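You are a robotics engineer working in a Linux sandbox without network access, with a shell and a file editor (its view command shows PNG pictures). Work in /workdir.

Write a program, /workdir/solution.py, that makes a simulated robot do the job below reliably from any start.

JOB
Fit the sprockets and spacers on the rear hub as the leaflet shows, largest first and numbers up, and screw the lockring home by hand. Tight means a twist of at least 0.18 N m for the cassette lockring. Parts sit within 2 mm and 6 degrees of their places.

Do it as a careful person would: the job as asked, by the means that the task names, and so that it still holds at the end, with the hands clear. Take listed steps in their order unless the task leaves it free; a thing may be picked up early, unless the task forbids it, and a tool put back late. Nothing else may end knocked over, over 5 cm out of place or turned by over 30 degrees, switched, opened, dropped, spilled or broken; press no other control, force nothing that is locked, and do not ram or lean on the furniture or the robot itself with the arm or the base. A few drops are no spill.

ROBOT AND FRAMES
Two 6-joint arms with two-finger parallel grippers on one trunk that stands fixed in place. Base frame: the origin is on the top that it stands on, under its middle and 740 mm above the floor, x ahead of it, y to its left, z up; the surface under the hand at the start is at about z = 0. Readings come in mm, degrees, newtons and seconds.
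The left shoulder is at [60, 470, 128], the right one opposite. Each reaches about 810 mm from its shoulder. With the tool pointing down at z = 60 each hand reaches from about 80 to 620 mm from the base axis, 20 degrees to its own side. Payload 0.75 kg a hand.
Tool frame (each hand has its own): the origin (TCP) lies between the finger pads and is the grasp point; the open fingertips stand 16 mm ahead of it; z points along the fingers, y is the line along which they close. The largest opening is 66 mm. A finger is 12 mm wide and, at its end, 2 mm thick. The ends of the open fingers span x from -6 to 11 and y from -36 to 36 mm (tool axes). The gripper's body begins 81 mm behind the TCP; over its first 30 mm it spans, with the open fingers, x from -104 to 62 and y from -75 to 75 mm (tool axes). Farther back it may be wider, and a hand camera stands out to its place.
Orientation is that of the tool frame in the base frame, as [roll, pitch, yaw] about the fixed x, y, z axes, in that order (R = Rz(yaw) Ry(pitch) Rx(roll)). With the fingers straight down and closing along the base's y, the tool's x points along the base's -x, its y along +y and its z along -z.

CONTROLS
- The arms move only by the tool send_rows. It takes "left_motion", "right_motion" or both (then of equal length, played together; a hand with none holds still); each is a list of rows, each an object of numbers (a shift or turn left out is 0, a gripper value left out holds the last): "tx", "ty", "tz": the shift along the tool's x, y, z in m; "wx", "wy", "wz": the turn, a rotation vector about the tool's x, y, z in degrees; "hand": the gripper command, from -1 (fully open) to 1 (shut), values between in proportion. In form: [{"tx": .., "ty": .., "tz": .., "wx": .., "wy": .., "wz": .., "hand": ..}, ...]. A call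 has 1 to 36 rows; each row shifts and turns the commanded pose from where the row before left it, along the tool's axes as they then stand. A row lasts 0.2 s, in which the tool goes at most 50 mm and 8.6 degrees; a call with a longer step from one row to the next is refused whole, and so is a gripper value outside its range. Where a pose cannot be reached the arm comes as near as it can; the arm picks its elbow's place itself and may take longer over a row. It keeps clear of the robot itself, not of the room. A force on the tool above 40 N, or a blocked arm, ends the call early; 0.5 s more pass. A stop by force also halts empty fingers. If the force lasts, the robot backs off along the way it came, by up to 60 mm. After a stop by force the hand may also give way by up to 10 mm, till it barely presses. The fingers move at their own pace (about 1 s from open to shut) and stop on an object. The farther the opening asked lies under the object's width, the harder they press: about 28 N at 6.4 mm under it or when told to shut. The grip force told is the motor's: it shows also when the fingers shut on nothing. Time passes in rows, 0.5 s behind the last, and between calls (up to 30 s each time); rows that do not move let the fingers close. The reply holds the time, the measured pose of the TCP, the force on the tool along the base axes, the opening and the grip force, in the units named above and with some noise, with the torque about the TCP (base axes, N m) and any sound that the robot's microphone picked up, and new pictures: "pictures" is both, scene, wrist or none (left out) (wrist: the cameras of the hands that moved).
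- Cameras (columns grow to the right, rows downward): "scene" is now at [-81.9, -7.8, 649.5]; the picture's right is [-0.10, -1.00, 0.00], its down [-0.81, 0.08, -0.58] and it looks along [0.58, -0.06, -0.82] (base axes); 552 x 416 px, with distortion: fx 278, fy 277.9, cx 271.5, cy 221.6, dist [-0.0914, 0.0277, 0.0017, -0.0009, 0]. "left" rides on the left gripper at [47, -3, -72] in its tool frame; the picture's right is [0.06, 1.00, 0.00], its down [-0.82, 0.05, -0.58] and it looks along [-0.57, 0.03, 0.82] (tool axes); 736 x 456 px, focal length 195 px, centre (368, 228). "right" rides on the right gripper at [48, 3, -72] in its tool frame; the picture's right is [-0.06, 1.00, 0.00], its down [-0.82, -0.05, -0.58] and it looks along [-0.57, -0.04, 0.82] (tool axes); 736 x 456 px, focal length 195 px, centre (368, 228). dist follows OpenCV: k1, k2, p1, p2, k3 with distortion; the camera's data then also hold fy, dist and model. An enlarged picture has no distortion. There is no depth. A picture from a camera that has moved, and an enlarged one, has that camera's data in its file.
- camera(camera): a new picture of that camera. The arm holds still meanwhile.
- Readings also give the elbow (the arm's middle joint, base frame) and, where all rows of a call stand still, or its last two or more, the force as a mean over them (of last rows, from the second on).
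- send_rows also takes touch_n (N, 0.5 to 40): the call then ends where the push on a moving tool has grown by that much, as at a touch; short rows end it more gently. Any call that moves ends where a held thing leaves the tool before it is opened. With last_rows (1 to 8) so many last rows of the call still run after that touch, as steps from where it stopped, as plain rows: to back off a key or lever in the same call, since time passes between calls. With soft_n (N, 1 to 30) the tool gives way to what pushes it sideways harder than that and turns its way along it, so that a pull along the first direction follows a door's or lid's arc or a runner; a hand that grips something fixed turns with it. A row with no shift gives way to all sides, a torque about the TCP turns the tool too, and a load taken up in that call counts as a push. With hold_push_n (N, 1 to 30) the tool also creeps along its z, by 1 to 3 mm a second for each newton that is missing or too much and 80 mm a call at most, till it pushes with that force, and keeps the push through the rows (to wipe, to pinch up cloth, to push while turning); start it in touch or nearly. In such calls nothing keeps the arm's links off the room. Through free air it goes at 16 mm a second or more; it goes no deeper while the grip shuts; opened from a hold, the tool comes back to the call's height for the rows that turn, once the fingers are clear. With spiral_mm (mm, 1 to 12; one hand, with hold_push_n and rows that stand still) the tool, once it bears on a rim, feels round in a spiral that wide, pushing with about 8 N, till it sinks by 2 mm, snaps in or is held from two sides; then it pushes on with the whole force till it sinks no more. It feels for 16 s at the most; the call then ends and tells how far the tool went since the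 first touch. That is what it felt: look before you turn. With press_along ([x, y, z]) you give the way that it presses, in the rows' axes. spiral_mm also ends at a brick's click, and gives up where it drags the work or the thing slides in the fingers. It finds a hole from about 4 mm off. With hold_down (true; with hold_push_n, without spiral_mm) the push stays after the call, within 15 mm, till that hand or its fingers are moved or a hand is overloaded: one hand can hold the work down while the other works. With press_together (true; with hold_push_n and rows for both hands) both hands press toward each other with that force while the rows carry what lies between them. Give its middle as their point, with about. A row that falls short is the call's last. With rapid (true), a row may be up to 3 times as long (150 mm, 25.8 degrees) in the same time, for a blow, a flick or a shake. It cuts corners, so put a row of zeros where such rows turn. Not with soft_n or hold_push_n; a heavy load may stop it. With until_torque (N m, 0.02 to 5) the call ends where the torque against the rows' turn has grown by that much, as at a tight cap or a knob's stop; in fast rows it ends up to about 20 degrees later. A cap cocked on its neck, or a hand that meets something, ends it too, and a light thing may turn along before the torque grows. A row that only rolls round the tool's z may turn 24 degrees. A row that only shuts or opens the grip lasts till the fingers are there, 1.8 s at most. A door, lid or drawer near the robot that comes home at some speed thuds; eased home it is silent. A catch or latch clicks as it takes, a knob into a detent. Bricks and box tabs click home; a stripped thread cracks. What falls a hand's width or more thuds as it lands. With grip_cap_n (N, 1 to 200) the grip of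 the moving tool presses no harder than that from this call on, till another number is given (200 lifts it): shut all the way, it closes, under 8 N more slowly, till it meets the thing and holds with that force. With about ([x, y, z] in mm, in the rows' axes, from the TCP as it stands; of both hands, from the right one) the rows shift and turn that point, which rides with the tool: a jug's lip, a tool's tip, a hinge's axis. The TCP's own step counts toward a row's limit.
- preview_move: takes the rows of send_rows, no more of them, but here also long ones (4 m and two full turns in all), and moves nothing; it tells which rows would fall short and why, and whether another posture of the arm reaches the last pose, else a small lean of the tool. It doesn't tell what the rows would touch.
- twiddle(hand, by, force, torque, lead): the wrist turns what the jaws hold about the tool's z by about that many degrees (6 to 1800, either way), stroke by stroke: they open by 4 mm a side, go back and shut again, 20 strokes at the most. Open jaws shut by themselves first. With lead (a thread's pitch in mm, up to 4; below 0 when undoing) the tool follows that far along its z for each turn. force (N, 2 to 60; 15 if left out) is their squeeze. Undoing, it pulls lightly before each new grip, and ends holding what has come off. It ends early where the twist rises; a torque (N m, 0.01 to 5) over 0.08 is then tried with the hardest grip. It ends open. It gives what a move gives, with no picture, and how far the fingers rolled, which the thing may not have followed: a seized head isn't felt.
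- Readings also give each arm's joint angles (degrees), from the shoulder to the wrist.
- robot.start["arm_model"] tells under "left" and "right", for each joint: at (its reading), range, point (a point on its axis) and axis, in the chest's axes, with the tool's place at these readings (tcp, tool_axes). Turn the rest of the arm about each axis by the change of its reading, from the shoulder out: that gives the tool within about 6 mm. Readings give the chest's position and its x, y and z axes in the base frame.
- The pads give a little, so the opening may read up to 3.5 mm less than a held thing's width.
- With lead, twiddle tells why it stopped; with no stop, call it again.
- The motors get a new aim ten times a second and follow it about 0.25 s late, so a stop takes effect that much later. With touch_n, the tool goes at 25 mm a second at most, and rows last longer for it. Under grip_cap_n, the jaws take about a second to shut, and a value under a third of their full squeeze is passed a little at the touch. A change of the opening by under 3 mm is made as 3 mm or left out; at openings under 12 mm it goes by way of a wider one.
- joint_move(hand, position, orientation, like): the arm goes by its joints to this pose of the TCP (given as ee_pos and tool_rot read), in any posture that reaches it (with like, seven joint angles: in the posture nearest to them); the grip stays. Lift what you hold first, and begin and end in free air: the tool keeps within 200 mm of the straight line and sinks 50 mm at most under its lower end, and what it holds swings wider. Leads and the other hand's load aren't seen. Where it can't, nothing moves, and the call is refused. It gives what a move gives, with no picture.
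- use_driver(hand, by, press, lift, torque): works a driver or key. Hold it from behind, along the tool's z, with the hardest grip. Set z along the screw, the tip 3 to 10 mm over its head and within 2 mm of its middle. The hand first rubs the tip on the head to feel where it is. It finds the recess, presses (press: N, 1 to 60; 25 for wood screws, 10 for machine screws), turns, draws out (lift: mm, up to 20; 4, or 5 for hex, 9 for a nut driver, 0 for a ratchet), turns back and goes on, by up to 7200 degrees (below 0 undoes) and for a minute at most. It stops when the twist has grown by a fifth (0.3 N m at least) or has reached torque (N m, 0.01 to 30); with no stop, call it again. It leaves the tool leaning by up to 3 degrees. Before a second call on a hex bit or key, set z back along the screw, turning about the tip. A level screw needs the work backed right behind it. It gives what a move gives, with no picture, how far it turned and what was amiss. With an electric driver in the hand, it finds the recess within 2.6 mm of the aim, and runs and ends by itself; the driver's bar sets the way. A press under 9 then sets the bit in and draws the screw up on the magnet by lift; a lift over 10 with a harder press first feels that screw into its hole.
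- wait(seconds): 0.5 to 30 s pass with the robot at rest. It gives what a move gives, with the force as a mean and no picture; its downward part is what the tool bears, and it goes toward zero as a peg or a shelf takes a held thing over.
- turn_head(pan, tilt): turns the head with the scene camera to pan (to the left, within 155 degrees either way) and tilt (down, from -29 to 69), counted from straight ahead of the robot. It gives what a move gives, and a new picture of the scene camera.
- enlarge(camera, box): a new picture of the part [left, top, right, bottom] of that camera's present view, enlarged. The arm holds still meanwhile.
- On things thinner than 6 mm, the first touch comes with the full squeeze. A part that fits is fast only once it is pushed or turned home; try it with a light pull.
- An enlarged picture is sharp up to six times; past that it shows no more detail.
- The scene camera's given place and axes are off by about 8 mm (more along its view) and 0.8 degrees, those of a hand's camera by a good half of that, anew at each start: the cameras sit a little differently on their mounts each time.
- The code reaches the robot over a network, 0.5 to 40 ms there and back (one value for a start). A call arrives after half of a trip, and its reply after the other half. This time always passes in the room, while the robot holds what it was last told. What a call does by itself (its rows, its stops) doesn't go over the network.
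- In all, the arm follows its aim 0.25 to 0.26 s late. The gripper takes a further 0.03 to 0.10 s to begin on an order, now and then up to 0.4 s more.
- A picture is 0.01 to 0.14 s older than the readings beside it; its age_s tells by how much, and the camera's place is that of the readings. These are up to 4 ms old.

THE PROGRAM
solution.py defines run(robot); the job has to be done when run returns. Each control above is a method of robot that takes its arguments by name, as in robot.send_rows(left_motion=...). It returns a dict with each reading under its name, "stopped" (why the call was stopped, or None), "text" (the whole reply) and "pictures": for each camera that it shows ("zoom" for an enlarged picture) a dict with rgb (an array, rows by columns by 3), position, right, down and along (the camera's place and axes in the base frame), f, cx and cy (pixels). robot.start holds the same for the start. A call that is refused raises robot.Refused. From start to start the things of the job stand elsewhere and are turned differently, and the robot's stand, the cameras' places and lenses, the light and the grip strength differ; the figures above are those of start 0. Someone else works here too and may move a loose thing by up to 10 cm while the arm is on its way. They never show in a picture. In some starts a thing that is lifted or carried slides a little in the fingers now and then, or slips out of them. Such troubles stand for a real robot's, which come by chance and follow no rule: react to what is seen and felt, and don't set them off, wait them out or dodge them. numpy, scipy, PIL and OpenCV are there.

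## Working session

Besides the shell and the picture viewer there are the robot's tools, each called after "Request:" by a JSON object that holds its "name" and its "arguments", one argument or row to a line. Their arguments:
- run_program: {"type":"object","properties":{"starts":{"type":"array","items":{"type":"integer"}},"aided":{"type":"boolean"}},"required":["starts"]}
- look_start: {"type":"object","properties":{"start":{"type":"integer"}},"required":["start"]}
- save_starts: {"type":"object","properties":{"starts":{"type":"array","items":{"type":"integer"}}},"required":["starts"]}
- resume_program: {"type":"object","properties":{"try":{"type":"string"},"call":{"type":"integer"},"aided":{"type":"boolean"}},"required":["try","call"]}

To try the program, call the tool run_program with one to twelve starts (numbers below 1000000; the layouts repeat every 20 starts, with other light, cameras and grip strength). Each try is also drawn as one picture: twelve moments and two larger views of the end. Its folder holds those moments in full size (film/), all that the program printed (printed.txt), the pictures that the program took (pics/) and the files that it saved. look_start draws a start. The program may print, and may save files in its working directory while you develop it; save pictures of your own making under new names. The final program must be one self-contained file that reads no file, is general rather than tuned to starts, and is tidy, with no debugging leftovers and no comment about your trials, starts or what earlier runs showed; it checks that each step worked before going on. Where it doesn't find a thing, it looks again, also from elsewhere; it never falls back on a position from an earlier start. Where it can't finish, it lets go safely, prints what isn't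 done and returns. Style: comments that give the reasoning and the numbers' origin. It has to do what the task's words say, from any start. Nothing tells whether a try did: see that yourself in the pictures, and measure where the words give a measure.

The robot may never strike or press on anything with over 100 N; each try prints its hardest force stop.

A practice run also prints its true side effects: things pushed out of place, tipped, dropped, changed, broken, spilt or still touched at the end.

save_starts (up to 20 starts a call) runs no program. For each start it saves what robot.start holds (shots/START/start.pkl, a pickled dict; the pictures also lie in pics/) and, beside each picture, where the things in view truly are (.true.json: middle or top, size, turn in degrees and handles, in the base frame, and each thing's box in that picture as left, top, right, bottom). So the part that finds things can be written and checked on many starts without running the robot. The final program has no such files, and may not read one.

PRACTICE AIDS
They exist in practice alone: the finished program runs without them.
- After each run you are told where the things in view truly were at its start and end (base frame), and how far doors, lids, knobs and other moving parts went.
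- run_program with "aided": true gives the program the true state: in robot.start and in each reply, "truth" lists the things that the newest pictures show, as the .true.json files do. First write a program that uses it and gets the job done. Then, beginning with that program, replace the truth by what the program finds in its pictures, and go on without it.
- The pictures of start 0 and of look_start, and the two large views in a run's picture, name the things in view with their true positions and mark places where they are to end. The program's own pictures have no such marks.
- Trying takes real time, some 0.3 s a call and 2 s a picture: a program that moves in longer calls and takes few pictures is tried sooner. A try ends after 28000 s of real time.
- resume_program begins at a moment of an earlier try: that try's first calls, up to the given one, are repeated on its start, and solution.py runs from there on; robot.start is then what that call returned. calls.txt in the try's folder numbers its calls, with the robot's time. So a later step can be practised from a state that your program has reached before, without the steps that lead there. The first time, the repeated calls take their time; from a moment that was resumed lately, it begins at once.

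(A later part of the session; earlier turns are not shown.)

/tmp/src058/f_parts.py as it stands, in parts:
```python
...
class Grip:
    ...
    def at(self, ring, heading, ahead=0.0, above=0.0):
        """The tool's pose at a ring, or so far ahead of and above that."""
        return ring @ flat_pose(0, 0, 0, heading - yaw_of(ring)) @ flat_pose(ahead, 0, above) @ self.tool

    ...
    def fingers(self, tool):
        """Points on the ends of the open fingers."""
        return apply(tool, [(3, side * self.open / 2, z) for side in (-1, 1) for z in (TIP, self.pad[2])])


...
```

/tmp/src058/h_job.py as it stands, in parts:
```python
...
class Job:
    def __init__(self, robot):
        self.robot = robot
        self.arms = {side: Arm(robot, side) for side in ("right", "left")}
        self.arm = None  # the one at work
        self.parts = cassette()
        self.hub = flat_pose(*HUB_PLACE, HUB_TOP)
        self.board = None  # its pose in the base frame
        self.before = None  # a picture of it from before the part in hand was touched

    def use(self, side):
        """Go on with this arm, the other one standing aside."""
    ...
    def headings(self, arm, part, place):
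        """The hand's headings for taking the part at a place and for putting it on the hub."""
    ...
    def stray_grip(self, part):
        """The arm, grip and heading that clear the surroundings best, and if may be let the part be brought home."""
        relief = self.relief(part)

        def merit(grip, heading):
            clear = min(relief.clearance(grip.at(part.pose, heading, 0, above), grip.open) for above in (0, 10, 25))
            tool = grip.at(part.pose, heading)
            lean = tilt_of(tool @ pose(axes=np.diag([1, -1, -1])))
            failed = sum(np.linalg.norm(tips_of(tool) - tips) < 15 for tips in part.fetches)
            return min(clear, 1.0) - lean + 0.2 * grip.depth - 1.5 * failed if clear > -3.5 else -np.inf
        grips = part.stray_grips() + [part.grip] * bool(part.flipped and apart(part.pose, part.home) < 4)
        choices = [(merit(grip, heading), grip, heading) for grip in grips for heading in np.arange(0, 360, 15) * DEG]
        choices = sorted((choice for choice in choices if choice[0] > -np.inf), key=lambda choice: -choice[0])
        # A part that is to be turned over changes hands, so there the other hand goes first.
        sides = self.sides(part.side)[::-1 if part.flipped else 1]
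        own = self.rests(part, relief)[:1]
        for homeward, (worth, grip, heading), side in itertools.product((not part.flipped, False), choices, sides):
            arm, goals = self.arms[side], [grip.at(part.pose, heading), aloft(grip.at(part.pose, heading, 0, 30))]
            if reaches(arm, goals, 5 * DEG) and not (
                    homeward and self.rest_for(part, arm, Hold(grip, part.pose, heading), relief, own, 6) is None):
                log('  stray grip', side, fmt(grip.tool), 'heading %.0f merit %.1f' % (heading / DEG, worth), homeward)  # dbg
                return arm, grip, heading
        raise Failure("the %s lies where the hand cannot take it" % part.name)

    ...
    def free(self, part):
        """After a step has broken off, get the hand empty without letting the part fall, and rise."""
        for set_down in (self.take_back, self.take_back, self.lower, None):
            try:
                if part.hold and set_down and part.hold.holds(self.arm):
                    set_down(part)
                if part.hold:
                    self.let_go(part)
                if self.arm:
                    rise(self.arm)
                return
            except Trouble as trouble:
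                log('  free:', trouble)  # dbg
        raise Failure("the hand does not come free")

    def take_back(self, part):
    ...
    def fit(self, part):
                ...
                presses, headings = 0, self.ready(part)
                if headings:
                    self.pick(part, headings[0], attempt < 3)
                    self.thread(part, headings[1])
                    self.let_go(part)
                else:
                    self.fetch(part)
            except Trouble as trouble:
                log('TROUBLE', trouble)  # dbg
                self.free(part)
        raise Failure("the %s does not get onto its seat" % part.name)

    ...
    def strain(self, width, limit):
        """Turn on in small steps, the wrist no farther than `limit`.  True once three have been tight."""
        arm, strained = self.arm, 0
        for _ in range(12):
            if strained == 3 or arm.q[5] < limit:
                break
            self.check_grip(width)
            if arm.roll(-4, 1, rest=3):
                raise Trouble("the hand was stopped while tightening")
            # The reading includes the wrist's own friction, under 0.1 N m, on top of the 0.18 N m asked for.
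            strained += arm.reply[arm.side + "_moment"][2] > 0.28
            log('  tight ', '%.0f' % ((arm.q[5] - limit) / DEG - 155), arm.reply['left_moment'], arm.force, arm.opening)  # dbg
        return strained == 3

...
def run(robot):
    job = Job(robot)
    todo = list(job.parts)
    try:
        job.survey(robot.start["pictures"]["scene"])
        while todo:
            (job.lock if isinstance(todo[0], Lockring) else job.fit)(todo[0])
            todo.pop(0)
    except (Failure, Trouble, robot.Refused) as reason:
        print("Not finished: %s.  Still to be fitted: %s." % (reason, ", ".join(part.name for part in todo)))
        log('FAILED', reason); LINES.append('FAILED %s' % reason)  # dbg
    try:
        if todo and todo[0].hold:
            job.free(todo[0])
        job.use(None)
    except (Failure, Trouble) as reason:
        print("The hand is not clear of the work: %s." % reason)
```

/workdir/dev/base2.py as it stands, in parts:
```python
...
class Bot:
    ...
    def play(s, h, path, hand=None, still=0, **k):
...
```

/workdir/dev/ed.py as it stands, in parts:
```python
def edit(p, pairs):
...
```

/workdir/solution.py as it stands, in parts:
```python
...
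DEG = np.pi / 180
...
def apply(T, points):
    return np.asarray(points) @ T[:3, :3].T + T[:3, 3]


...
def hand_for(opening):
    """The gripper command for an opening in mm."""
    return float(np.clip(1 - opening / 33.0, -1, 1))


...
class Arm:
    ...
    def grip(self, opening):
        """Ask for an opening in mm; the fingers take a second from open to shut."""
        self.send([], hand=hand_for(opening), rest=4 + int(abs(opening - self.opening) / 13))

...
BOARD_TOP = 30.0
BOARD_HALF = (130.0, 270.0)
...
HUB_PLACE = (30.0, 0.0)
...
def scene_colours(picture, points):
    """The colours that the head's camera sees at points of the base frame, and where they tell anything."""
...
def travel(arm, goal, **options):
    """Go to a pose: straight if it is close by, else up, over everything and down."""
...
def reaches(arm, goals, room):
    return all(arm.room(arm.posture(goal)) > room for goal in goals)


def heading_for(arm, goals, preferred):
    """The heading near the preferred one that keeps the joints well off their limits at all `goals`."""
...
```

```bash
cd /workdir && cp -r src /tmp/src058 && cat > dev/head.txt <<'EOF'
"""Fit the sprockets and spacers on the rear hub and screw the lockring home.

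The arms' readings are some millimetres and degrees off, and the bores have only tenths of a
millimetre of play.  So each hand is first calibrated against the work board with its own camera.
Then every part is found by fitting its edges to a picture, taken, watched in the fingers, slid
onto the hub, and seen on its seat before the next one is touched.  A part that has been moved or
has slipped is searched for and brought back, turned over if need be.  The lockring is turned by
the wrist, stroke by stroke, until it stands firm against the twist that is asked for.
"""
EOF
cat > final.sh <<'EOF'
#!/bin/bash
cd /workdir; cat dev/head.txt src/[a-z]_*.py | grep -v '# dbg$' > solution.py
python3 -m py_compile solution.py
EOF
chmod +x final.sh && ./final.sh && awk 'length>120{print FILENAME":"FNR": "length}' solution.py; cat > dev/lint.py <<'EOF'
import ast, builtins, symtable
src=open('/workdir/solution.py').read(); tree=ast.parse(src)
top=symtable.symtable(src,'s','exec')
defined={s.get_name() for s in top.get_symbols() if s.is_assigned() or s.is_imported() or s.is_namespace()}
used=set()
def walk(t):
    for s in t.get_symbols():
        if s.is_referenced() and (s.is_global() or t is top):
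            used.add(s.get_name())
            if s.get_name() not in defined and not hasattr(builtins,s.get_name()): print('undefined',t.get_name(),s.get_name())
    for c in t.get_children(): walk(c)
walk(top); print('unused globals',defined-used)
for f in ast.walk(tree):
    if isinstance(f,ast.FunctionDef):
        st={n.id for n in ast.walk(f) if isinstance(n,ast.Name) and isinstance(n.ctx,ast.Store)}|{a.arg for a in f.args.args}
        ld={n.id for n in ast.walk(f) if isinstance(n,ast.Name) and isinstance(n.ctx,ast.Load)}
        if st-ld-{'_','self'}: print('unused local',f.name,st-ld-{'_','self'})
at_l={n.attr for n in ast.walk(tree) if isinstance(n,ast.Attribute) and isinstance(n.ctx,ast.Load)}
at_s={n.attr for n in ast.walk(tree) if isinstance(n,ast.Attribute) and isinstance(n.ctx,ast.Store)}
meth={f.name for c in ast.walk(tree) if isinstance(c,ast.ClassDef) for f in c.body if isinstance(f,ast.FunctionDef)}
print('unused attrs',at_s-at_l,'unused methods',meth-at_l-{'__init__'})
EOF
python3 dev/lint.py; grep -n "open(\|truth\|pickle\|dbg" solution.py; wc -l solution.py
```

```text
1992 solution.pySorry: IndentationError: expected an indented block after 'except' statement on line 1685 (solution.py, line 1686)Traceback (most recent call last):
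  File "/workdir/dev/lint.py", line 2, in <module>
    src=open('/workdir/solution.py').read(); tree=ast.parse(src)
                                                  ~~~~~~~~~^^^^^
    return compile(source, filename, mode, flags,
                   _feature_version=feature_version, optimize=optimize)
  File "<unknown>", line 1686
    raise Failure("the hand does not come free")
IndentationError: expected an indented block after 'except' statement on line 1685
```

```bash
cd /workdir && cat > /tmp/e.py <<'EOF'
exec(open('/workdir/dev/ed.py').read())
edit('h_job.py', [
('''                log('  free:', trouble)  # dbg
''', '''                log('  free:', trouble)  # dbg
                print("Letting go another way: %s." % trouble)
'''),
('''                log('TROUBLE', trouble)  # dbg
''', '''                log('TROUBLE', trouble)  # dbg
                print("Trying again: %s." % trouble)
'''),
])
EOF
python3 /tmp/e.py && ./final.sh; awk 'length>120{print FNR": "length": "$0}' solution.py; python3 dev/lint.py; grep -n "open(\|truth\|pickle\|dbg" solution.py; head -c 1500 runs/058_start86/calls.txt; tail -n 12 runs/058_start86/calls.txt | cut -c1-400; ls runs/058_start86 runs/058_start86/pics | head -30
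```

```text
999: 121:         for place, radius in (((0, 0, 0), 55), ((60, 470, 0), 100), ((60, -470, 0), 100)):  # the trunk and the shoulders
1008: 121:         for (u, v), half, top in (((0, 0), BOARD_HALF, BOARD_TOP), (HUB_PLACE, (51, 61), 38), (HUB_PLACE, (42, 52), 48)):
1021: 122:         fingers = [(x, side * (opening / 2 + y), z) for z, xs, ys in sections for x in xs for y in ys for side in (-1, 1)]
1198: 124:     (old, was_lit), (new, lit) = (scene_colours(picture, apply(board, np.dstack([x, y, z]))) for picture in (before, after))
1340: 124:         travel(self.arm, part.grip.at(place, self.headings(self.arm, part, place)[0], 0, 28), hand=hand_for(part.grip.open))
1527: 126:         """The first pose at one of these places that the hand can bring the part to, with so many mm and degrees to spare."""
1608: 121:                 gaps = np.linalg.norm(hold.grip.fingers(giving)[:, None] - grip.fingers(grip.at(ring, heading)), axis=-1)
1610: 121:                 if gaps.min() > 19 and reaches(taker, [grip.at(ring, heading, 0, above) for above in (0, 90)], 10 * DEG):
1802: 122:         heading = heading_for(arm, lambda heading: [grip.at(level, heading, 0, above) for above in (-depth, 30)], heading)
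unused globals {'woodiness', 'run'}
unused local stray_grip {'worth'}
unused attrs set() unused methods set()
1 2.9 s send_rows
2 5.2 s send_rows
3 8.6 s send_rows
4 8.6 s camera
5 12.3 s send_rows
6 12.3 s camera
7 18.6 s send_rows
8 18.6 s camera
9 22.2 s send_rows
10 22.2 s camera
11 29.7 s send_rows
12 29.7 s camera
13 32.2 s send_rows
14 32.2 s camera
15 35.2 s send_rows
16 35.3 s camera
17 37.1 s send_rows
18 39.9 s send_rows
19 42.8 s send_rows
20 42.8 s camera
21 46.1 s send_rows
22 46.1 s camera
23 52.4 s send_rows
24 52.4 s camera
25 56.0 s send_rows
26 56.1 s camera
27 63.5 s send_rows
28 63.5 s camera
29 66.0 s send_rows
30 66.0 s camera
31 69.1 s send_rows
32 69.1 s camera
33 71.0 s send_rows
34 73.8 s send_rows
35 73.8 s camera
36 75.9 s send_rows
37 77.8 s send_rows
38 77.8 s enlarge
39 79.1 s send_rows
40 81.5 s send_rows
41 83.4 s send_rows
42 85.5 s send_rows
43 85.5 s enlarge
44 87.5 s send_rows
45 89.7 s send_rows
46 89.7 s enlarge
47 92.2 s send_rows
48 93.4 s send_rows
49 95.3 s send_rows
50 95.3 s enlarge
51 97.7 s send_rows
52 99.9 s send_rows
53 101.6 s send_rows
54 105.5 s send_rows
55 105.6 s enlarge
56 106.8 s send_rows
57 108.5 s send_rows
58 110.4 s send_rows
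59 112.0 s send_rows
60 112.1 s enlarge
61 114.9 s send_rows
62 114.9 s camera
63 117.3 s send_rows
64 119.5 s send_rows
65 119.5 s enlarge
66 120.8 s send_rows
67 123.1 s send_rows
68 125.0 s send_rows
69 127.2 s send_rows
70 127.2 s enlarge
71 129.2 s send_rows
72 131.5 s send_rows
73 131.5 s enlarge
74 133.7 s send_rows
75 134.8 s send_rows
76 136.9 s send_rows
77 137.0 s enlarge
78 139.3 s send_376 659.1 s send_rows
377 660.5 s send_rows
378 662.4 s send_rows
379 664.3 s send_rows
380 666.2 s send_rows
381 667.4 s send_rows
382 669.1 s send_rows
383 670.2 s send_rows
384 670.3 s enlarge
385 671.7 s send_rows
386 679.4 s send_rows
387 682.1 s send_rows
runs/058_start86:
calls.txt
film
film.png
lines.txt
log.pkl
pics
printed.txt
solution.py

runs/058_start86/pics:
000_left.json
000_left.png
000_right.json
000_right.png
000_scene.json
000_scene.png
005_right.json
005_right.png
008_right.json
008_right.png
011_right.json
011_right.png
013_right.json
013_right.png
016_right.json
016_right.png
018_right.json
018_right.png
021_right.json
```

```bash
cd /workdir && cat > /tmp/e.py <<'EOF'
exec(open('/workdir/dev/ed.py').read())
edit('f_parts.py', [
("""        for place, radius in (((0, 0, 0), 55), ((60, 470, 0), 100), ((60, -470, 0), 100)):  # the trunk and the shoulders
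""", """        for place, radius in (((0, 0, 0), 55), ((60, 470, 0), 100), ((60, -470, 0), 100)):  # trunk and shoulders
"""),
("""        for (u, v), half, top in (((0, 0), BOARD_HALF, BOARD_TOP), (HUB_PLACE, (51, 61), 38), (HUB_PLACE, (42, 52), 48)):
""", """        vise = [(HUB_PLACE, (51, 61), 38), (HUB_PLACE, (42, 52), 48)]  # its frame and its foot
        for (u, v), half, top in [((0, 0), BOARD_HALF, BOARD_TOP)] + vise:
"""),
("""        fingers = [(x, side * (opening / 2 + y), z) for z, xs, ys in sections for x in xs for y in ys for side in (-1, 1)]
""", """        fingers = [(x, side * (opening / 2 + y), z)
                   for z, xs, ys in sections for x in xs for y in ys for side in (-1, 1)]
"""),
])
edit('g_see.py', [
("""    (old, was_lit), (new, lit) = (scene_colours(picture, apply(board, np.dstack([x, y, z]))) for picture in (before, after))
""", """    ground = apply(board, np.dstack([x, y, z]))
    (old, was_lit), (new, lit) = scene_colours(before, ground), scene_colours(after, ground)
"""),
])
edit('h_job.py', [
("""        travel(self.arm, part.grip.at(place, self.headings(self.arm, part, place)[0], 0, 28), hand=hand_for(part.grip.open))
""", """        heading, _ = self.headings(self.arm, part, place)
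        travel(self.arm, part.grip.at(place, heading, 0, 28), hand=hand_for(part.grip.open))
"""),
('''"""The first pose at one of these places that the hand can bring the part to, with so many mm and degrees to spare."""''',
 '''"""The first pose at these places that the hand can bring the part to, with `margin` mm and degrees to spare."""'''),
("""                gaps = np.linalg.norm(hold.grip.fingers(giving)[:, None] - grip.fingers(grip.at(ring, heading)), axis=-1)
                # A finger is 12 mm wide.
                if gaps.min() > 19 and reaches(taker, [grip.at(ring, heading, 0, above) for above in (0, 90)], 10 * DEG):
""", """                taking = [grip.at(ring, heading, 0, above) for above in (0, 90)]
                gaps = np.linalg.norm(hold.grip.fingers(giving)[:, None] - grip.fingers(taking[0]), axis=-1)
                # A finger is 12 mm wide.
                if gaps.min() > 19 and reaches(taker, taking, 10 * DEG):
"""),
("""        heading = heading_for(arm, lambda heading: [grip.at(level, heading, 0, above) for above in (-depth, 30)], heading)
""", """        heading = heading_for(arm, lambda way: [grip.at(level, way, 0, above) for above in (-depth, 30)], heading)
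"""),
("for homeward, (worth, grip, heading), side in", "for homeward, (_, grip, heading), side in"),
("'heading %.0f merit %.1f' % (heading / DEG, worth)", "'heading %.0f' % (heading / DEG)"),
("""        self.before = None  # a picture of it from before the part in hand was touched
""", """        self.before = None  # a picture of it from before the part in hand was touched
        self.twist = 0.0  # the last reading of the twist on the lockring, in N m
"""),
("""            strained += arm.reply[arm.side + "_moment"][2] > 0.28
""", """            self.twist = arm.reply[arm.side + "_moment"][2]
            strained += self.twist > 0.28
"""),
("""            todo.pop(0)
""", """            todo.pop(0)
        print("All parts are fitted.  The lockring stood firm at a twist reading of %.2f N m." % job.twist)
"""),
])
EOF
python3 /tmp/e.py && ./final.sh; awk 'length>120{print FNR": "length": "$0}' solution.py; python3 dev/lint.py; grep -n "#" solution.py | grep -iv "^[0-9]*:# ---" | grep -i "start\b\|run\b\|trial\|tried\|measured\|test" ; tail -n 24 solution.py; python3 -c "import solution"
```

```text
unused globals {'run', 'woodiness'}
unused attrs set() unused methods set()
365:    # Friction leaves each moving joint this far behind its command (measured).
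601:# The work board and the parts, measured in enlarged pictures.  The board's frame
1083:    # A toothed outline is easily mistaken for those under it, so it is only tried on the hub's axis.
1133:    # Plain circles lose a small sprocket among the larger ones under it, so its teeth are tried too.
        self.hub = see_hub(view, self.hub)
        fit = see_on_hub(view, ring, self.hub)
        if fit.share > 0.45:
            ring.pose = fit.pose
        return fit.share > 0.45


def run(robot):
    job = Job(robot)
    todo = list(job.parts)
    try:
        job.survey(robot.start["pictures"]["scene"])
        while todo:
            (job.lock if isinstance(todo[0], Lockring) else job.fit)(todo[0])
            todo.pop(0)
        print("All parts are fitted.  The lockring stood firm at a twist reading of %.2f N m." % job.twist)
    except (Failure, Trouble, robot.Refused) as reason:
        print("Not finished: %s.  Still to be fitted: %s." % (reason, ", ".join(part.name for part in todo)))
    try:
        if todo and todo[0].hold:
            job.free(todo[0])
        job.use(None)
    except (Failure, Trouble) as reason:
        print("The hand is not clear of the work: %s." % reason)
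```

Request:
{"name": "run_program", "arguments": {
  "starts": [200,201,202,203,204,205,206,207,208,209]
}}

```text
start 200: the program ran to its end; ended at 690 s after 392 calls; force stops 0; side effects: none; picture: runs/059_start200/film.png
truly, at the start (base frame, mm): sprocket cluster middle [385.0, 195.0, 54.0], turned -90.0 degrees; spacer ring middle [260.0, 245.0, 50.0], turned -90.0 degrees; seventeen-tooth sprocket middle [400.0, -195.0, 49.0], turned -90.0 degrees; spacer ring middle [260.0, 177.0, 50.0], turned -90.0 degrees; fifteen-tooth sprocket middle [275.0, -95.0, 49.0], turned -90.0 degrees; spacer ring middle [260.0, 109.0, 50.0], turned -90.0 degrees; thirteen-tooth sprocket middle [395.0, -90.0, 49.0], turned -90.0 degrees; collared sprocket middle [275.0, -190.0, 51.0], turned -90.0 degrees; cassette lockring middle [258.0, 20.0, 37.0], turned -90.0 degrees; rear hub middle [370.0, 20.0, 92.0], turned -90.0 degrees; cassette work board middle [340.0, 20.0, 26.0], turned -90.0 degrees; cassette leaflet middle [609.0, 77.0, 133.0], turned -84.0 degrees
truly, at the end (base frame, mm): sprocket cluster middle [370.0, 21.0, 128.0], turned -90.0 degrees; seventeen-tooth sprocket middle [370.0, 21.0, 138.0], turned -91.0 degrees; spacer ring middle [370.0, 21.0, 140.0], turned -106.0 degrees; fifteen-tooth sprocket middle [370.0, 21.0, 143.0], turned -91.0 degrees; spacer ring middle [370.0, 21.0, 135.0], turned -103.0 degrees; thirteen-tooth sprocket middle [370.0, 21.0, 148.0], turned -91.0 degrees; collared sprocket middle [370.0, 21.0, 151.0], turned -91.0 degrees; cassette lockring middle [370.0, 21.0, 155.0], turned 110.0 degrees; rear hub middle [370.0, 21.0, 92.0], turned -91.0 degrees; cassette work board middle [340.0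, 20.0, 26.0], turned -90.0 degrees; cassette leaflet middle [609.0, 77.0, 133.0], turned -84.0 degrees
All parts are fitted.  The lockring stood firm at a twist reading of 0.36 N m.

start 201: the program ran to its end; ended at 672 s after 386 calls; force stops 0; side effects: none; picture: runs/059_start201/film.png
truly, at the start (base frame, mm): sprocket cluster middle [335.0, 245.0, 54.0], turned -90.0 degrees; spacer ring middle [210.0, 295.0, 50.0], turned -90.0 degrees; seventeen-tooth sprocket middle [350.0, -145.0, 49.0], turned -90.0 degrees; spacer ring middle [210.0, 227.0, 50.0], turned -90.0 degrees; fifteen-tooth sprocket middle [225.0, -45.0, 49.0], turned -90.0 degrees; spacer ring middle [210.0, 159.0, 50.0], turned -90.0 degrees; thirteen-tooth sprocket middle [345.0, -40.0, 49.0], turned -90.0 degrees; collared sprocket middle [225.0, -140.0, 51.0], turned -90.0 degrees; cassette lockring middle [208.0, 70.0, 37.0], turned -90.0 degrees; rear hub middle [320.0, 70.0, 92.0], turned -90.0 degrees; cassette work board middle [290.0, 70.0, 26.0], turned -90.0 degrees; cassette leaflet middle [582.0, 90.0, 133.0], turned -87.0 degrees
truly, at the end (base frame, mm): sprocket cluster middle [319.0, 71.0, 128.0], turned -90.0 degrees; seventeen-tooth sprocket middle [319.0, 71.0, 138.0], turned -91.0 degrees; spacer ring middle [320.0, 71.0, 140.0], turned -105.0 degrees; fifteen-tooth sprocket middle [320.0, 71.0, 143.0], turned -91.0 degrees; spacer ring middle [319.0, 71.0, 135.0], turned -104.0 degrees; thirteen-tooth sprocket middle [320.0, 71.0, 148.0], turned -92.0 degrees; collared sprocket middle [320.0, 71.0, 151.0], turned -92.0 degrees; cassette lockring middle [319.0, 71.0, 155.0], turned 97.0 degrees; rear hub middle [319.0, 71.0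, 92.0], turned -91.0 degrees; cassette work board middle [290.0, 70.0, 26.0], turned -90.0 degrees; cassette leaflet middle [582.0, 90.0, 133.0], turned -87.0 degrees; spares tin middle [610.0, -415.0, 28.0], turned -96.0 degrees
Trying again: the sprocket cluster sits badly in the fingers.
All parts are fitted.  The lockring stood firm at a twist reading of 0.32 N m.

start 202: the program ran to its end; ended at 691 s after 392 calls; force stops 0; side effects: none; picture: runs/059_start202/film.png
truly, at the start (base frame, mm): sprocket cluster middle [285.0, 195.0, 54.0], turned -90.0 degrees; spacer ring middle [160.0, 245.0, 50.0], turned -90.0 degrees; seventeen-tooth sprocket middle [300.0, -195.0, 49.0], turned -90.0 degrees; spacer ring middle [160.0, 177.0, 50.0], turned -90.0 degrees; fifteen-tooth sprocket middle [175.0, -95.0, 49.0], turned -90.0 degrees; spacer ring middle [160.0, 109.0, 50.0], turned -90.0 degrees; thirteen-tooth sprocket middle [295.0, -90.0, 49.0], turned -90.0 degrees; collared sprocket middle [175.0, -190.0, 51.0], turned -90.0 degrees; cassette lockring middle [158.0, 20.0, 37.0], turned -90.0 degrees; rear hub middle [270.0, 20.0, 92.0], turned -90.0 degrees; cassette leaflet middle [515.0, 39.0, 133.0], turned -98.0 degrees; cassette work board middle [240.0, 20.0, 26.0], turned -90.0 degrees
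truly, at the end (base frame, mm): sprocket cluster middle [271.0, 22.0, 128.0], turned -90.0 degrees; spacer ring middle [271.0, 21.0, 145.0], turned -113.0 degrees; seventeen-tooth sprocket middle [271.0, 21.0, 138.0], turned -91.0 degrees; spacer ring middle [271.0, 21.0, 140.0], turned -113.0 degrees; fifteen-tooth sprocket middle [271.0, 21.0, 143.0], turned -90.0 degrees; spacer ring middle [270.0, 22.0, 135.0], turned -114.0 degrees; thirteen-tooth sprocket middle [271.0, 22.0, 148.0], turned -91.0 degrees; collared sprocket middle [271.0, 22.0, 151.0], turned -91.0 degrees; cassette lockring middle [271.0, 21.0, 155.0], turned 104.0 degrees; rear hub middle [271.0, 21.0, 92.0], turned -90.0 degrees; cassette work board middle [240.0, 20.0, 26.0], turned -90.0 degrees; cassette leaflet middle [515.0, 39.0, 133.0], turned -98.0 degrees; spares tin middle [560.0, -465.0, 28.0], turned -96.0 degrees; abrasives box middle [560.0, 505.0, 35.0], turned -86.0 degrees
Trying again: the fingers do not get level with the lockring.
All parts are fitted.  The lockring stood firm at a twist reading of 0.42 N m.

start 203: the program ran to its end; ended at 681 s after 380 calls; force stops 0; side effects: none; picture: runs/059_start203/film.png
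truly, at the start (base frame, mm): sprocket cluster middle [285.0, 195.0, 54.0], turned -90.0 degrees; spacer ring middle [160.0, 245.0, 50.0], turned -90.0 degrees; seventeen-tooth sprocket middle [300.0, -195.0, 49.0], turned -90.0 degrees; spacer ring middle [160.0, 177.0, 50.0], turned -90.0 degrees; fifteen-tooth sprocket middle [175.0, -95.0, 49.0], turned -90.0 degrees; spacer ring middle [160.0, 109.0, 50.0], turned -90.0 degrees; thirteen-tooth sprocket middle [295.0, -90.0, 49.0], turned -90.0 degrees; collared sprocket middle [175.0, -190.0, 51.0], turned -90.0 degrees; cassette lockring middle [158.0, 20.0, 37.0], turned -90.0 degrees; rear hub middle [270.0, 20.0, 92.0], turned -90.0 degrees; cassette work board middle [240.0, 20.0, 26.0], turned -90.0 degrees; cassette leaflet middle [532.0, 59.0, 133.0], turned -91.0 degrees
truly, at the end (base frame, mm): sprocket cluster middle [270.0, 21.0, 128.0], turned -91.0 degrees; spacer ring middle [270.0, 20.0, 145.0], turned -115.0 degrees; seventeen-tooth sprocket middle [270.0, 21.0, 138.0], turned -90.0 degrees; spacer ring middle [270.0, 21.0, 140.0], turned -114.0 degrees; fifteen-tooth sprocket middle [270.0, 20.0, 143.0], turned -91.0 degrees; spacer ring middle [270.0, 20.0, 135.0], turned -114.0 degrees; thirteen-tooth sprocket middle [270.0, 20.0, 148.0], turned -92.0 degrees; collared sprocket middle [270.0, 20.0, 151.0], turned -92.0 degrees; cassette lockring middle [270.0, 20.0, 155.0], turned -59.0 degrees; rear hub middle [270.0, 20.0, 92.0], turned -91.0 degrees; cassette work board middle [240.0, 20.0, 26.0], turned -90.0 degrees; cassette leaflet middle [532.0, 59.0, 133.0], turned -91.0 degrees; spares tin middle [560.0, -465.0, 28.0], turned -96.0 degrees; abrasives box middle [560.0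, 505.0, 35.0], turned -86.0 degrees
All parts are fitted.  The lockring stood firm at a twist reading of 0.45 N m.

start 204: the program ran to its end; ended at 650 s after 371 calls; force stops 0; side effects: none; picture: runs/059_start204/film.png
truly, at the start (base frame, mm): sprocket cluster middle [285.0, 195.0, 54.0], turned -90.0 degrees; spacer ring middle [160.0, 245.0, 50.0], turned -90.0 degrees; seventeen-tooth sprocket middle [300.0, -195.0, 49.0], turned -90.0 degrees; spacer ring middle [160.0, 177.0, 50.0], turned -90.0 degrees; fifteen-tooth sprocket middle [175.0, -95.0, 49.0], turned -90.0 degrees; spacer ring middle [160.0, 109.0, 50.0], turned -90.0 degrees; thirteen-tooth sprocket middle [295.0, -90.0, 49.0], turned -90.0 degrees; collared sprocket middle [175.0, -190.0, 51.0], turned -90.0 degrees; cassette lockring middle [158.0, 20.0, 37.0], turned -90.0 degrees; rear hub middle [270.0, 20.0, 92.0], turned -90.0 degrees; cassette work board middle [240.0, 20.0, 26.0], turned -90.0 degrees; cassette leaflet middle [517.0, 79.0, 133.0], turned -85.0 degrees
truly, at the end (base frame, mm): sprocket cluster middle [270.0, 21.0, 128.0], turned -91.0 degrees; spacer ring middle [270.0, 21.0, 145.0], turned -111.0 degrees; seventeen-tooth sprocket middle [270.0, 21.0, 138.0], turned -91.0 degrees; spacer ring middle [270.0, 21.0, 140.0], turned -111.0 degrees; fifteen-tooth sprocket middle [270.0, 21.0, 143.0], turned -90.0 degrees; spacer ring middle [270.0, 21.0, 135.0], turned -113.0 degrees; thirteen-tooth sprocket middle [270.0, 21.0, 148.0], turned -91.0 degrees; collared sprocket middle [270.0, 21.0, 151.0], turned -91.0 degrees; cassette lockring middle [270.0, 21.0, 155.0], turned 104.0 degrees; rear hub middle [270.0, 21.0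, 92.0], turned -90.0 degrees; cassette work board middle [240.0, 20.0, 26.0], turned -90.0 degrees; cassette leaflet middle [517.0, 79.0, 133.0], turned -85.0 degrees; abrasives box middle [560.0, 505.0, 35.0], turned -86.0 degrees; spares tin middle [560.0, -465.0, 28.0], turned -96.0 degrees
Trying again: the collared sprocket sits badly in the fingers.
All parts are fitted.  The lockring stood firm at a twist reading of 0.41 N m.

start 205: the program ran to its end; ended at 689 s after 381 calls; force stops 0; side effects: none; picture: runs/059_start205/film.png
truly, at the start (base frame, mm): sprocket cluster middle [285.0, 195.0, 54.0], turned -90.0 degrees; spacer ring middle [160.0, 245.0, 50.0], turned -90.0 degrees; seventeen-tooth sprocket middle [300.0, -195.0, 49.0], turned -90.0 degrees; spacer ring middle [160.0, 177.0, 50.0], turned -90.0 degrees; fifteen-tooth sprocket middle [175.0, -95.0, 49.0], turned -90.0 degrees; spacer ring middle [160.0, 109.0, 50.0], turned -90.0 degrees; thirteen-tooth sprocket middle [295.0, -90.0, 49.0], turned -90.0 degrees; collared sprocket middle [175.0, -190.0, 51.0], turned -90.0 degrees; cassette lockring middle [158.0, 20.0, 37.0], turned -90.0 degrees; rear hub middle [270.0, 20.0, 92.0], turned -90.0 degrees; cassette leaflet middle [502.0, 49.0, 133.0], turned -89.0 degrees; cassette work board middle [240.0, 20.0, 26.0], turned -90.0 degrees
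truly, at the end (base frame, mm): sprocket cluster middle [270.0, 22.0, 128.0], turned -90.0 degrees; spacer ring middle [270.0, 22.0, 145.0], turned -112.0 degrees; seventeen-tooth sprocket middle [270.0, 21.0, 138.0], turned -90.0 degrees; spacer ring middle [270.0, 21.0, 140.0], turned -111.0 degrees; fifteen-tooth sprocket middle [270.0, 22.0, 143.0], turned -91.0 degrees; spacer ring middle [270.0, 21.0, 135.0], turned -112.0 degrees; thirteen-tooth sprocket middle [270.0, 21.0, 148.0], turned -91.0 degrees; collared sprocket middle [270.0, 21.0, 151.0], turned -91.0 degrees; cassette lockring middle [270.0, 21.0, 155.0], turned 104.0 degrees; rear hub middle [270.0, 21.0, 92.0], turned -90.0 degrees; cassette work board middle [240.0, 20.0, 26.0], turned -90.0 degrees; cassette leaflet middle [502.0, 49.0, 133.0], turned -89.0 degrees; spares tin middle [560.0, -465.0, 28.0], turned -96.0 degrees; abrasives box middle [560.0, 505.0, 35.0], turned -86.0 degrees
All parts are fitted.  The lockring stood firm at a twist reading of 0.40 N m.

start 206: the program ran to its end; ended at 735 s after 410 calls; force stops 0; side effects: none; picture: runs/059_start206/film.png
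truly, at the start (base frame, mm): sprocket cluster middle [385.0, 245.0, 54.0], turned -90.0 degrees; spacer ring middle [260.0, 295.0, 50.0], turned -90.0 degrees; seventeen-tooth sprocket middle [400.0, -145.0, 49.0], turned -90.0 degrees; spacer ring middle [260.0, 227.0, 50.0], turned -90.0 degrees; fifteen-tooth sprocket middle [275.0, -45.0, 49.0], turned -90.0 degrees; spacer ring middle [260.0, 159.0, 50.0], turned -90.0 degrees; thirteen-tooth sprocket middle [395.0, -40.0, 49.0], turned -90.0 degrees; collared sprocket middle [275.0, -140.0, 51.0], turned -90.0 degrees; cassette lockring middle [258.0, 70.0, 37.0], turned -90.0 degrees; rear hub middle [370.0, 70.0, 92.0], turned -90.0 degrees; cassette work board middle [340.0, 70.0, 26.0], turned -90.0 degrees; cassette leaflet middle [639.0, 177.0, 133.0], turned -91.0 degrees
truly, at the end (base frame, mm): sprocket cluster middle [370.0, 71.0, 128.0], turned -91.0 degrees; spacer ring middle [370.0, 71.0, 145.0], turned -100.0 degrees; seventeen-tooth sprocket middle [370.0, 71.0, 138.0], turned -90.0 degrees; spacer ring middle [370.0, 71.0, 140.0], turned -99.0 degrees; fifteen-tooth sprocket middle [370.0, 71.0, 143.0], turned -91.0 degrees; spacer ring middle [370.0, 71.0, 135.0], turned -98.0 degrees; thirteen-tooth sprocket middle [370.0, 71.0, 148.0], turned -92.0 degrees; collared sprocket middle [370.0, 71.0, 151.0], turned -92.0 degrees; cassette lockring middle [370.0, 71.0, 155.0], turned 89.0 degrees; rear hub middle [370.0, 71.0, 92.0], turned -91.0 degrees; cassette work board middle [340.0, 70.0, 26.0], turned -90.0 degrees; cassette leaflet middle [639.0, 177.0, 133.0], turned -91.0 degrees
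All parts are fitted.  The lockring stood firm at a twist reading of 0.45 N m.

start 207: the program ran to its end; ended at 1021 s after 432 calls; force stops 1, the hardest at 40 N; side effects: none; picture: runs/059_start207/film.png
truly, at the start (base frame, mm): sprocket cluster middle [285.0, 195.0, 54.0], turned -90.0 degrees; spacer ring middle [160.0, 245.0, 50.0], turned -90.0 degrees; seventeen-tooth sprocket middle [300.0, -195.0, 49.0], turned -90.0 degrees; spacer ring middle [160.0, 177.0, 50.0], turned -90.0 degrees; fifteen-tooth sprocket middle [175.0, -95.0, 49.0], turned -90.0 degrees; spacer ring middle [160.0, 109.0, 50.0], turned -90.0 degrees; thirteen-tooth sprocket middle [295.0, -90.0, 49.0], turned -90.0 degrees; collared sprocket middle [175.0, -190.0, 51.0], turned -90.0 degrees; cassette lockring middle [158.0, 20.0, 37.0], turned -90.0 degrees; rear hub middle [270.0, 20.0, 92.0], turned -90.0 degrees; cassette work board middle [240.0, 20.0, 26.0], turned -90.0 degrees; cassette leaflet middle [531.0, -77.0, 133.0], turned -95.0 degrees
truly, at the end (base frame, mm): sprocket cluster middle [270.0, 20.0, 128.0], turned -90.0 degrees; spacer ring middle [160.0, 245.0, 50.0], turned -90.0 degrees; seventeen-tooth sprocket middle [300.0, -194.0, 49.0], turned -90.0 degrees; spacer ring middle [160.0, 177.0, 50.0], turned -90.0 degrees; fifteen-tooth sprocket middle [176.0, -94.0, 49.0], turned -85.0 degrees; spacer ring middle [270.0, 20.0, 135.0], turned -112.0 degrees; thirteen-tooth sprocket middle [295.0, -90.0, 49.0], turned -90.0 degrees; collared sprocket middle [175.0, -190.0, 51.0], turned -90.0 degrees; cassette lockring middle [158.0, 20.0, 37.0], turned -90.0 degrees; rear hub middle [270.0, 20.0, 92.0], turned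 -90.0 degrees; cassette work board middle [240.0, 20.0, 26.0], turned -90.0 degrees; cassette leaflet middle [531.0, -77.0, 133.0], turned -95.0 degrees; spares tin middle [560.0, -465.0, 28.0], turned -96.0 degrees; abrasives box middle [560.0, 505.0, 35.0], turned -86.0 degrees
Trying again: the right arm was stopped: stopped in row 11 (right hand): the held thing left the tool; the commanded pose is now the measured one.
Trying again: the left arm was stopped: stopped in row 4 (left hand): the held thing left the tool; the commanded pose is now the measured one.
Trying again: the left arm was stopped: stopped in row 5 (left hand): the held thing left the tool; the commanded pose is now the measured one.
Trying again: the left arm was stopped: stopped in row 7 (left hand): the held thing left the tool; the commanded pose is now the measured one.
Not finished: the 17-tooth sprocket does not get onto its seat.  Still to be fitted: 17-tooth sprocket, second spacer, 15-tooth sprocket, third spacer, 13-tooth sprocket, collared sprocket, lockring.

start 208: the program ran to its end; ended at 483 s after 279 calls; force stops 0; side effects: none; picture: runs/059_start208/film.png
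truly, at the start (base frame, mm): sprocket cluster middle [285.0, 245.0, 54.0], turned -90.0 degrees; spacer ring middle [160.0, 295.0, 50.0], turned -90.0 degrees; seventeen-tooth sprocket middle [300.0, -145.0, 49.0], turned -90.0 degrees; spacer ring middle [160.0, 227.0, 50.0], turned -90.0 degrees; fifteen-tooth sprocket middle [175.0, -45.0, 49.0], turned -90.0 degrees; spacer ring middle [160.0, 159.0, 50.0], turned -90.0 degrees; thirteen-tooth sprocket middle [295.0, -40.0, 49.0], turned -90.0 degrees; collared sprocket middle [175.0, -140.0, 51.0], turned -90.0 degrees; cassette lockring middle [158.0, 70.0, 37.0], turned -90.0 degrees; rear hub middle [270.0, 70.0, 92.0], turned -90.0 degrees; cassette leaflet middle [501.0, 50.0, 133.0], turned -88.0 degrees; cassette work board middle [240.0, 70.0, 26.0], turned -90.0 degrees; spares tin middle [560.0, -415.0, 28.0], turned -96.0 degrees
truly, at the end (base frame, mm): sprocket cluster middle [270.0, 71.0, 128.0], turned -89.0 degrees; spacer ring middle [160.0, 295.0, 50.0], turned -90.0 degrees; seventeen-tooth sprocket middle [270.0, 71.0, 138.0], turned -89.0 degrees; spacer ring middle [270.0, 71.0, 140.0], turned -107.0 degrees; fifteen-tooth sprocket middle [163.0, -76.0, 62.0], turned 31.0 degrees; spacer ring middle [270.0, 71.0, 135.0], turned -105.0 degrees; thirteen-tooth sprocket middle [295.0, -40.0, 49.0], turned -90.0 degrees; collared sprocket middle [175.0, -140.0, 51.0], turned -90.0 degrees; cassette lockring middle [158.0, 70.0, 37.0], turned -90.0 degrees; rear hub middle [270.0, 71.0, 92.0], turned -90.0 degrees; cassette work board middle [240.0, 70.0, 26.0], turned -90.0 degrees; cassette leaflet middle [501.0, 50.0, 133.0], turned -88.0 degrees; spares tin middle [560.0, -415.0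, 28.0], turned -96.0 degrees
Trying again: the fingers are not holding the 15-tooth sprocket.
Not finished: the 15-tooth sprocket is not found.  Still to be fitted: 15-tooth sprocket, third spacer, 13-tooth sprocket, collared sprocket, lockring.

start 209: the program ran to its end; ended at 806 s after 452 calls; force stops 0; side effects: none; picture: runs/059_start209/film.png
truly, at the start (base frame, mm): sprocket cluster middle [335.0, 195.0, 54.0], turned -90.0 degrees; spacer ring middle [210.0, 245.0, 50.0], turned -90.0 degrees; seventeen-tooth sprocket middle [350.0, -195.0, 49.0], turned -90.0 degrees; spacer ring middle [210.0, 177.0, 50.0], turned -90.0 degrees; fifteen-tooth sprocket middle [225.0, -95.0, 49.0], turned -90.0 degrees; spacer ring middle [210.0, 109.0, 50.0], turned -90.0 degrees; thirteen-tooth sprocket middle [345.0, -90.0, 49.0], turned -90.0 degrees; collared sprocket middle [225.0, -190.0, 51.0], turned -90.0 degrees; cassette lockring middle [208.0, 20.0, 37.0], turned -90.0 degrees; rear hub middle [320.0, 20.0, 92.0], turned -90.0 degrees; cassette work board middle [290.0, 20.0, 26.0], turned -90.0 degrees; cassette leaflet middle [554.0, -27.0, 133.0], turned -85.0 degrees
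truly, at the end (base frame, mm): sprocket cluster middle [320.0, 22.0, 128.0], turned -92.0 degrees; spacer ring middle [320.0, 21.0, 145.0], turned -108.0 degrees; seventeen-tooth sprocket middle [320.0, 22.0, 138.0], turned -90.0 degrees; spacer ring middle [320.0, 21.0, 140.0], turned -108.0 degrees; fifteen-tooth sprocket middle [320.0, 21.0, 143.0], turned -91.0 degrees; spacer ring middle [320.0, 21.0, 135.0], turned -108.0 degrees; thirteen-tooth sprocket middle [320.0, 21.0, 148.0], turned -91.0 degrees; collared sprocket middle [320.0, 22.0, 151.0], turned -90.0 degrees; cassette lockring middle [320.0, 21.0, 155.0], turned 125.0 degrees; rear hub middle [320.0, 21.0, 92.0], turned -90.0 degrees; cassette work board middle [290.0, 20.0, 26.0], turned -90.0 degrees; cassette leaflet middle [554.0, -27.0, 133.0], turned -85.0 degrees; spares tin middle [610.0, -465.0, 28.0], turned -96.0 degrees; abrasives box middle [610.0, 505.0, 35.0], turned -86.0 degrees
Trying again: the collared sprocket sits badly in the fingers.
All parts are fitted.  The lockring stood firm at a twist reading of 0.47 N m.
```

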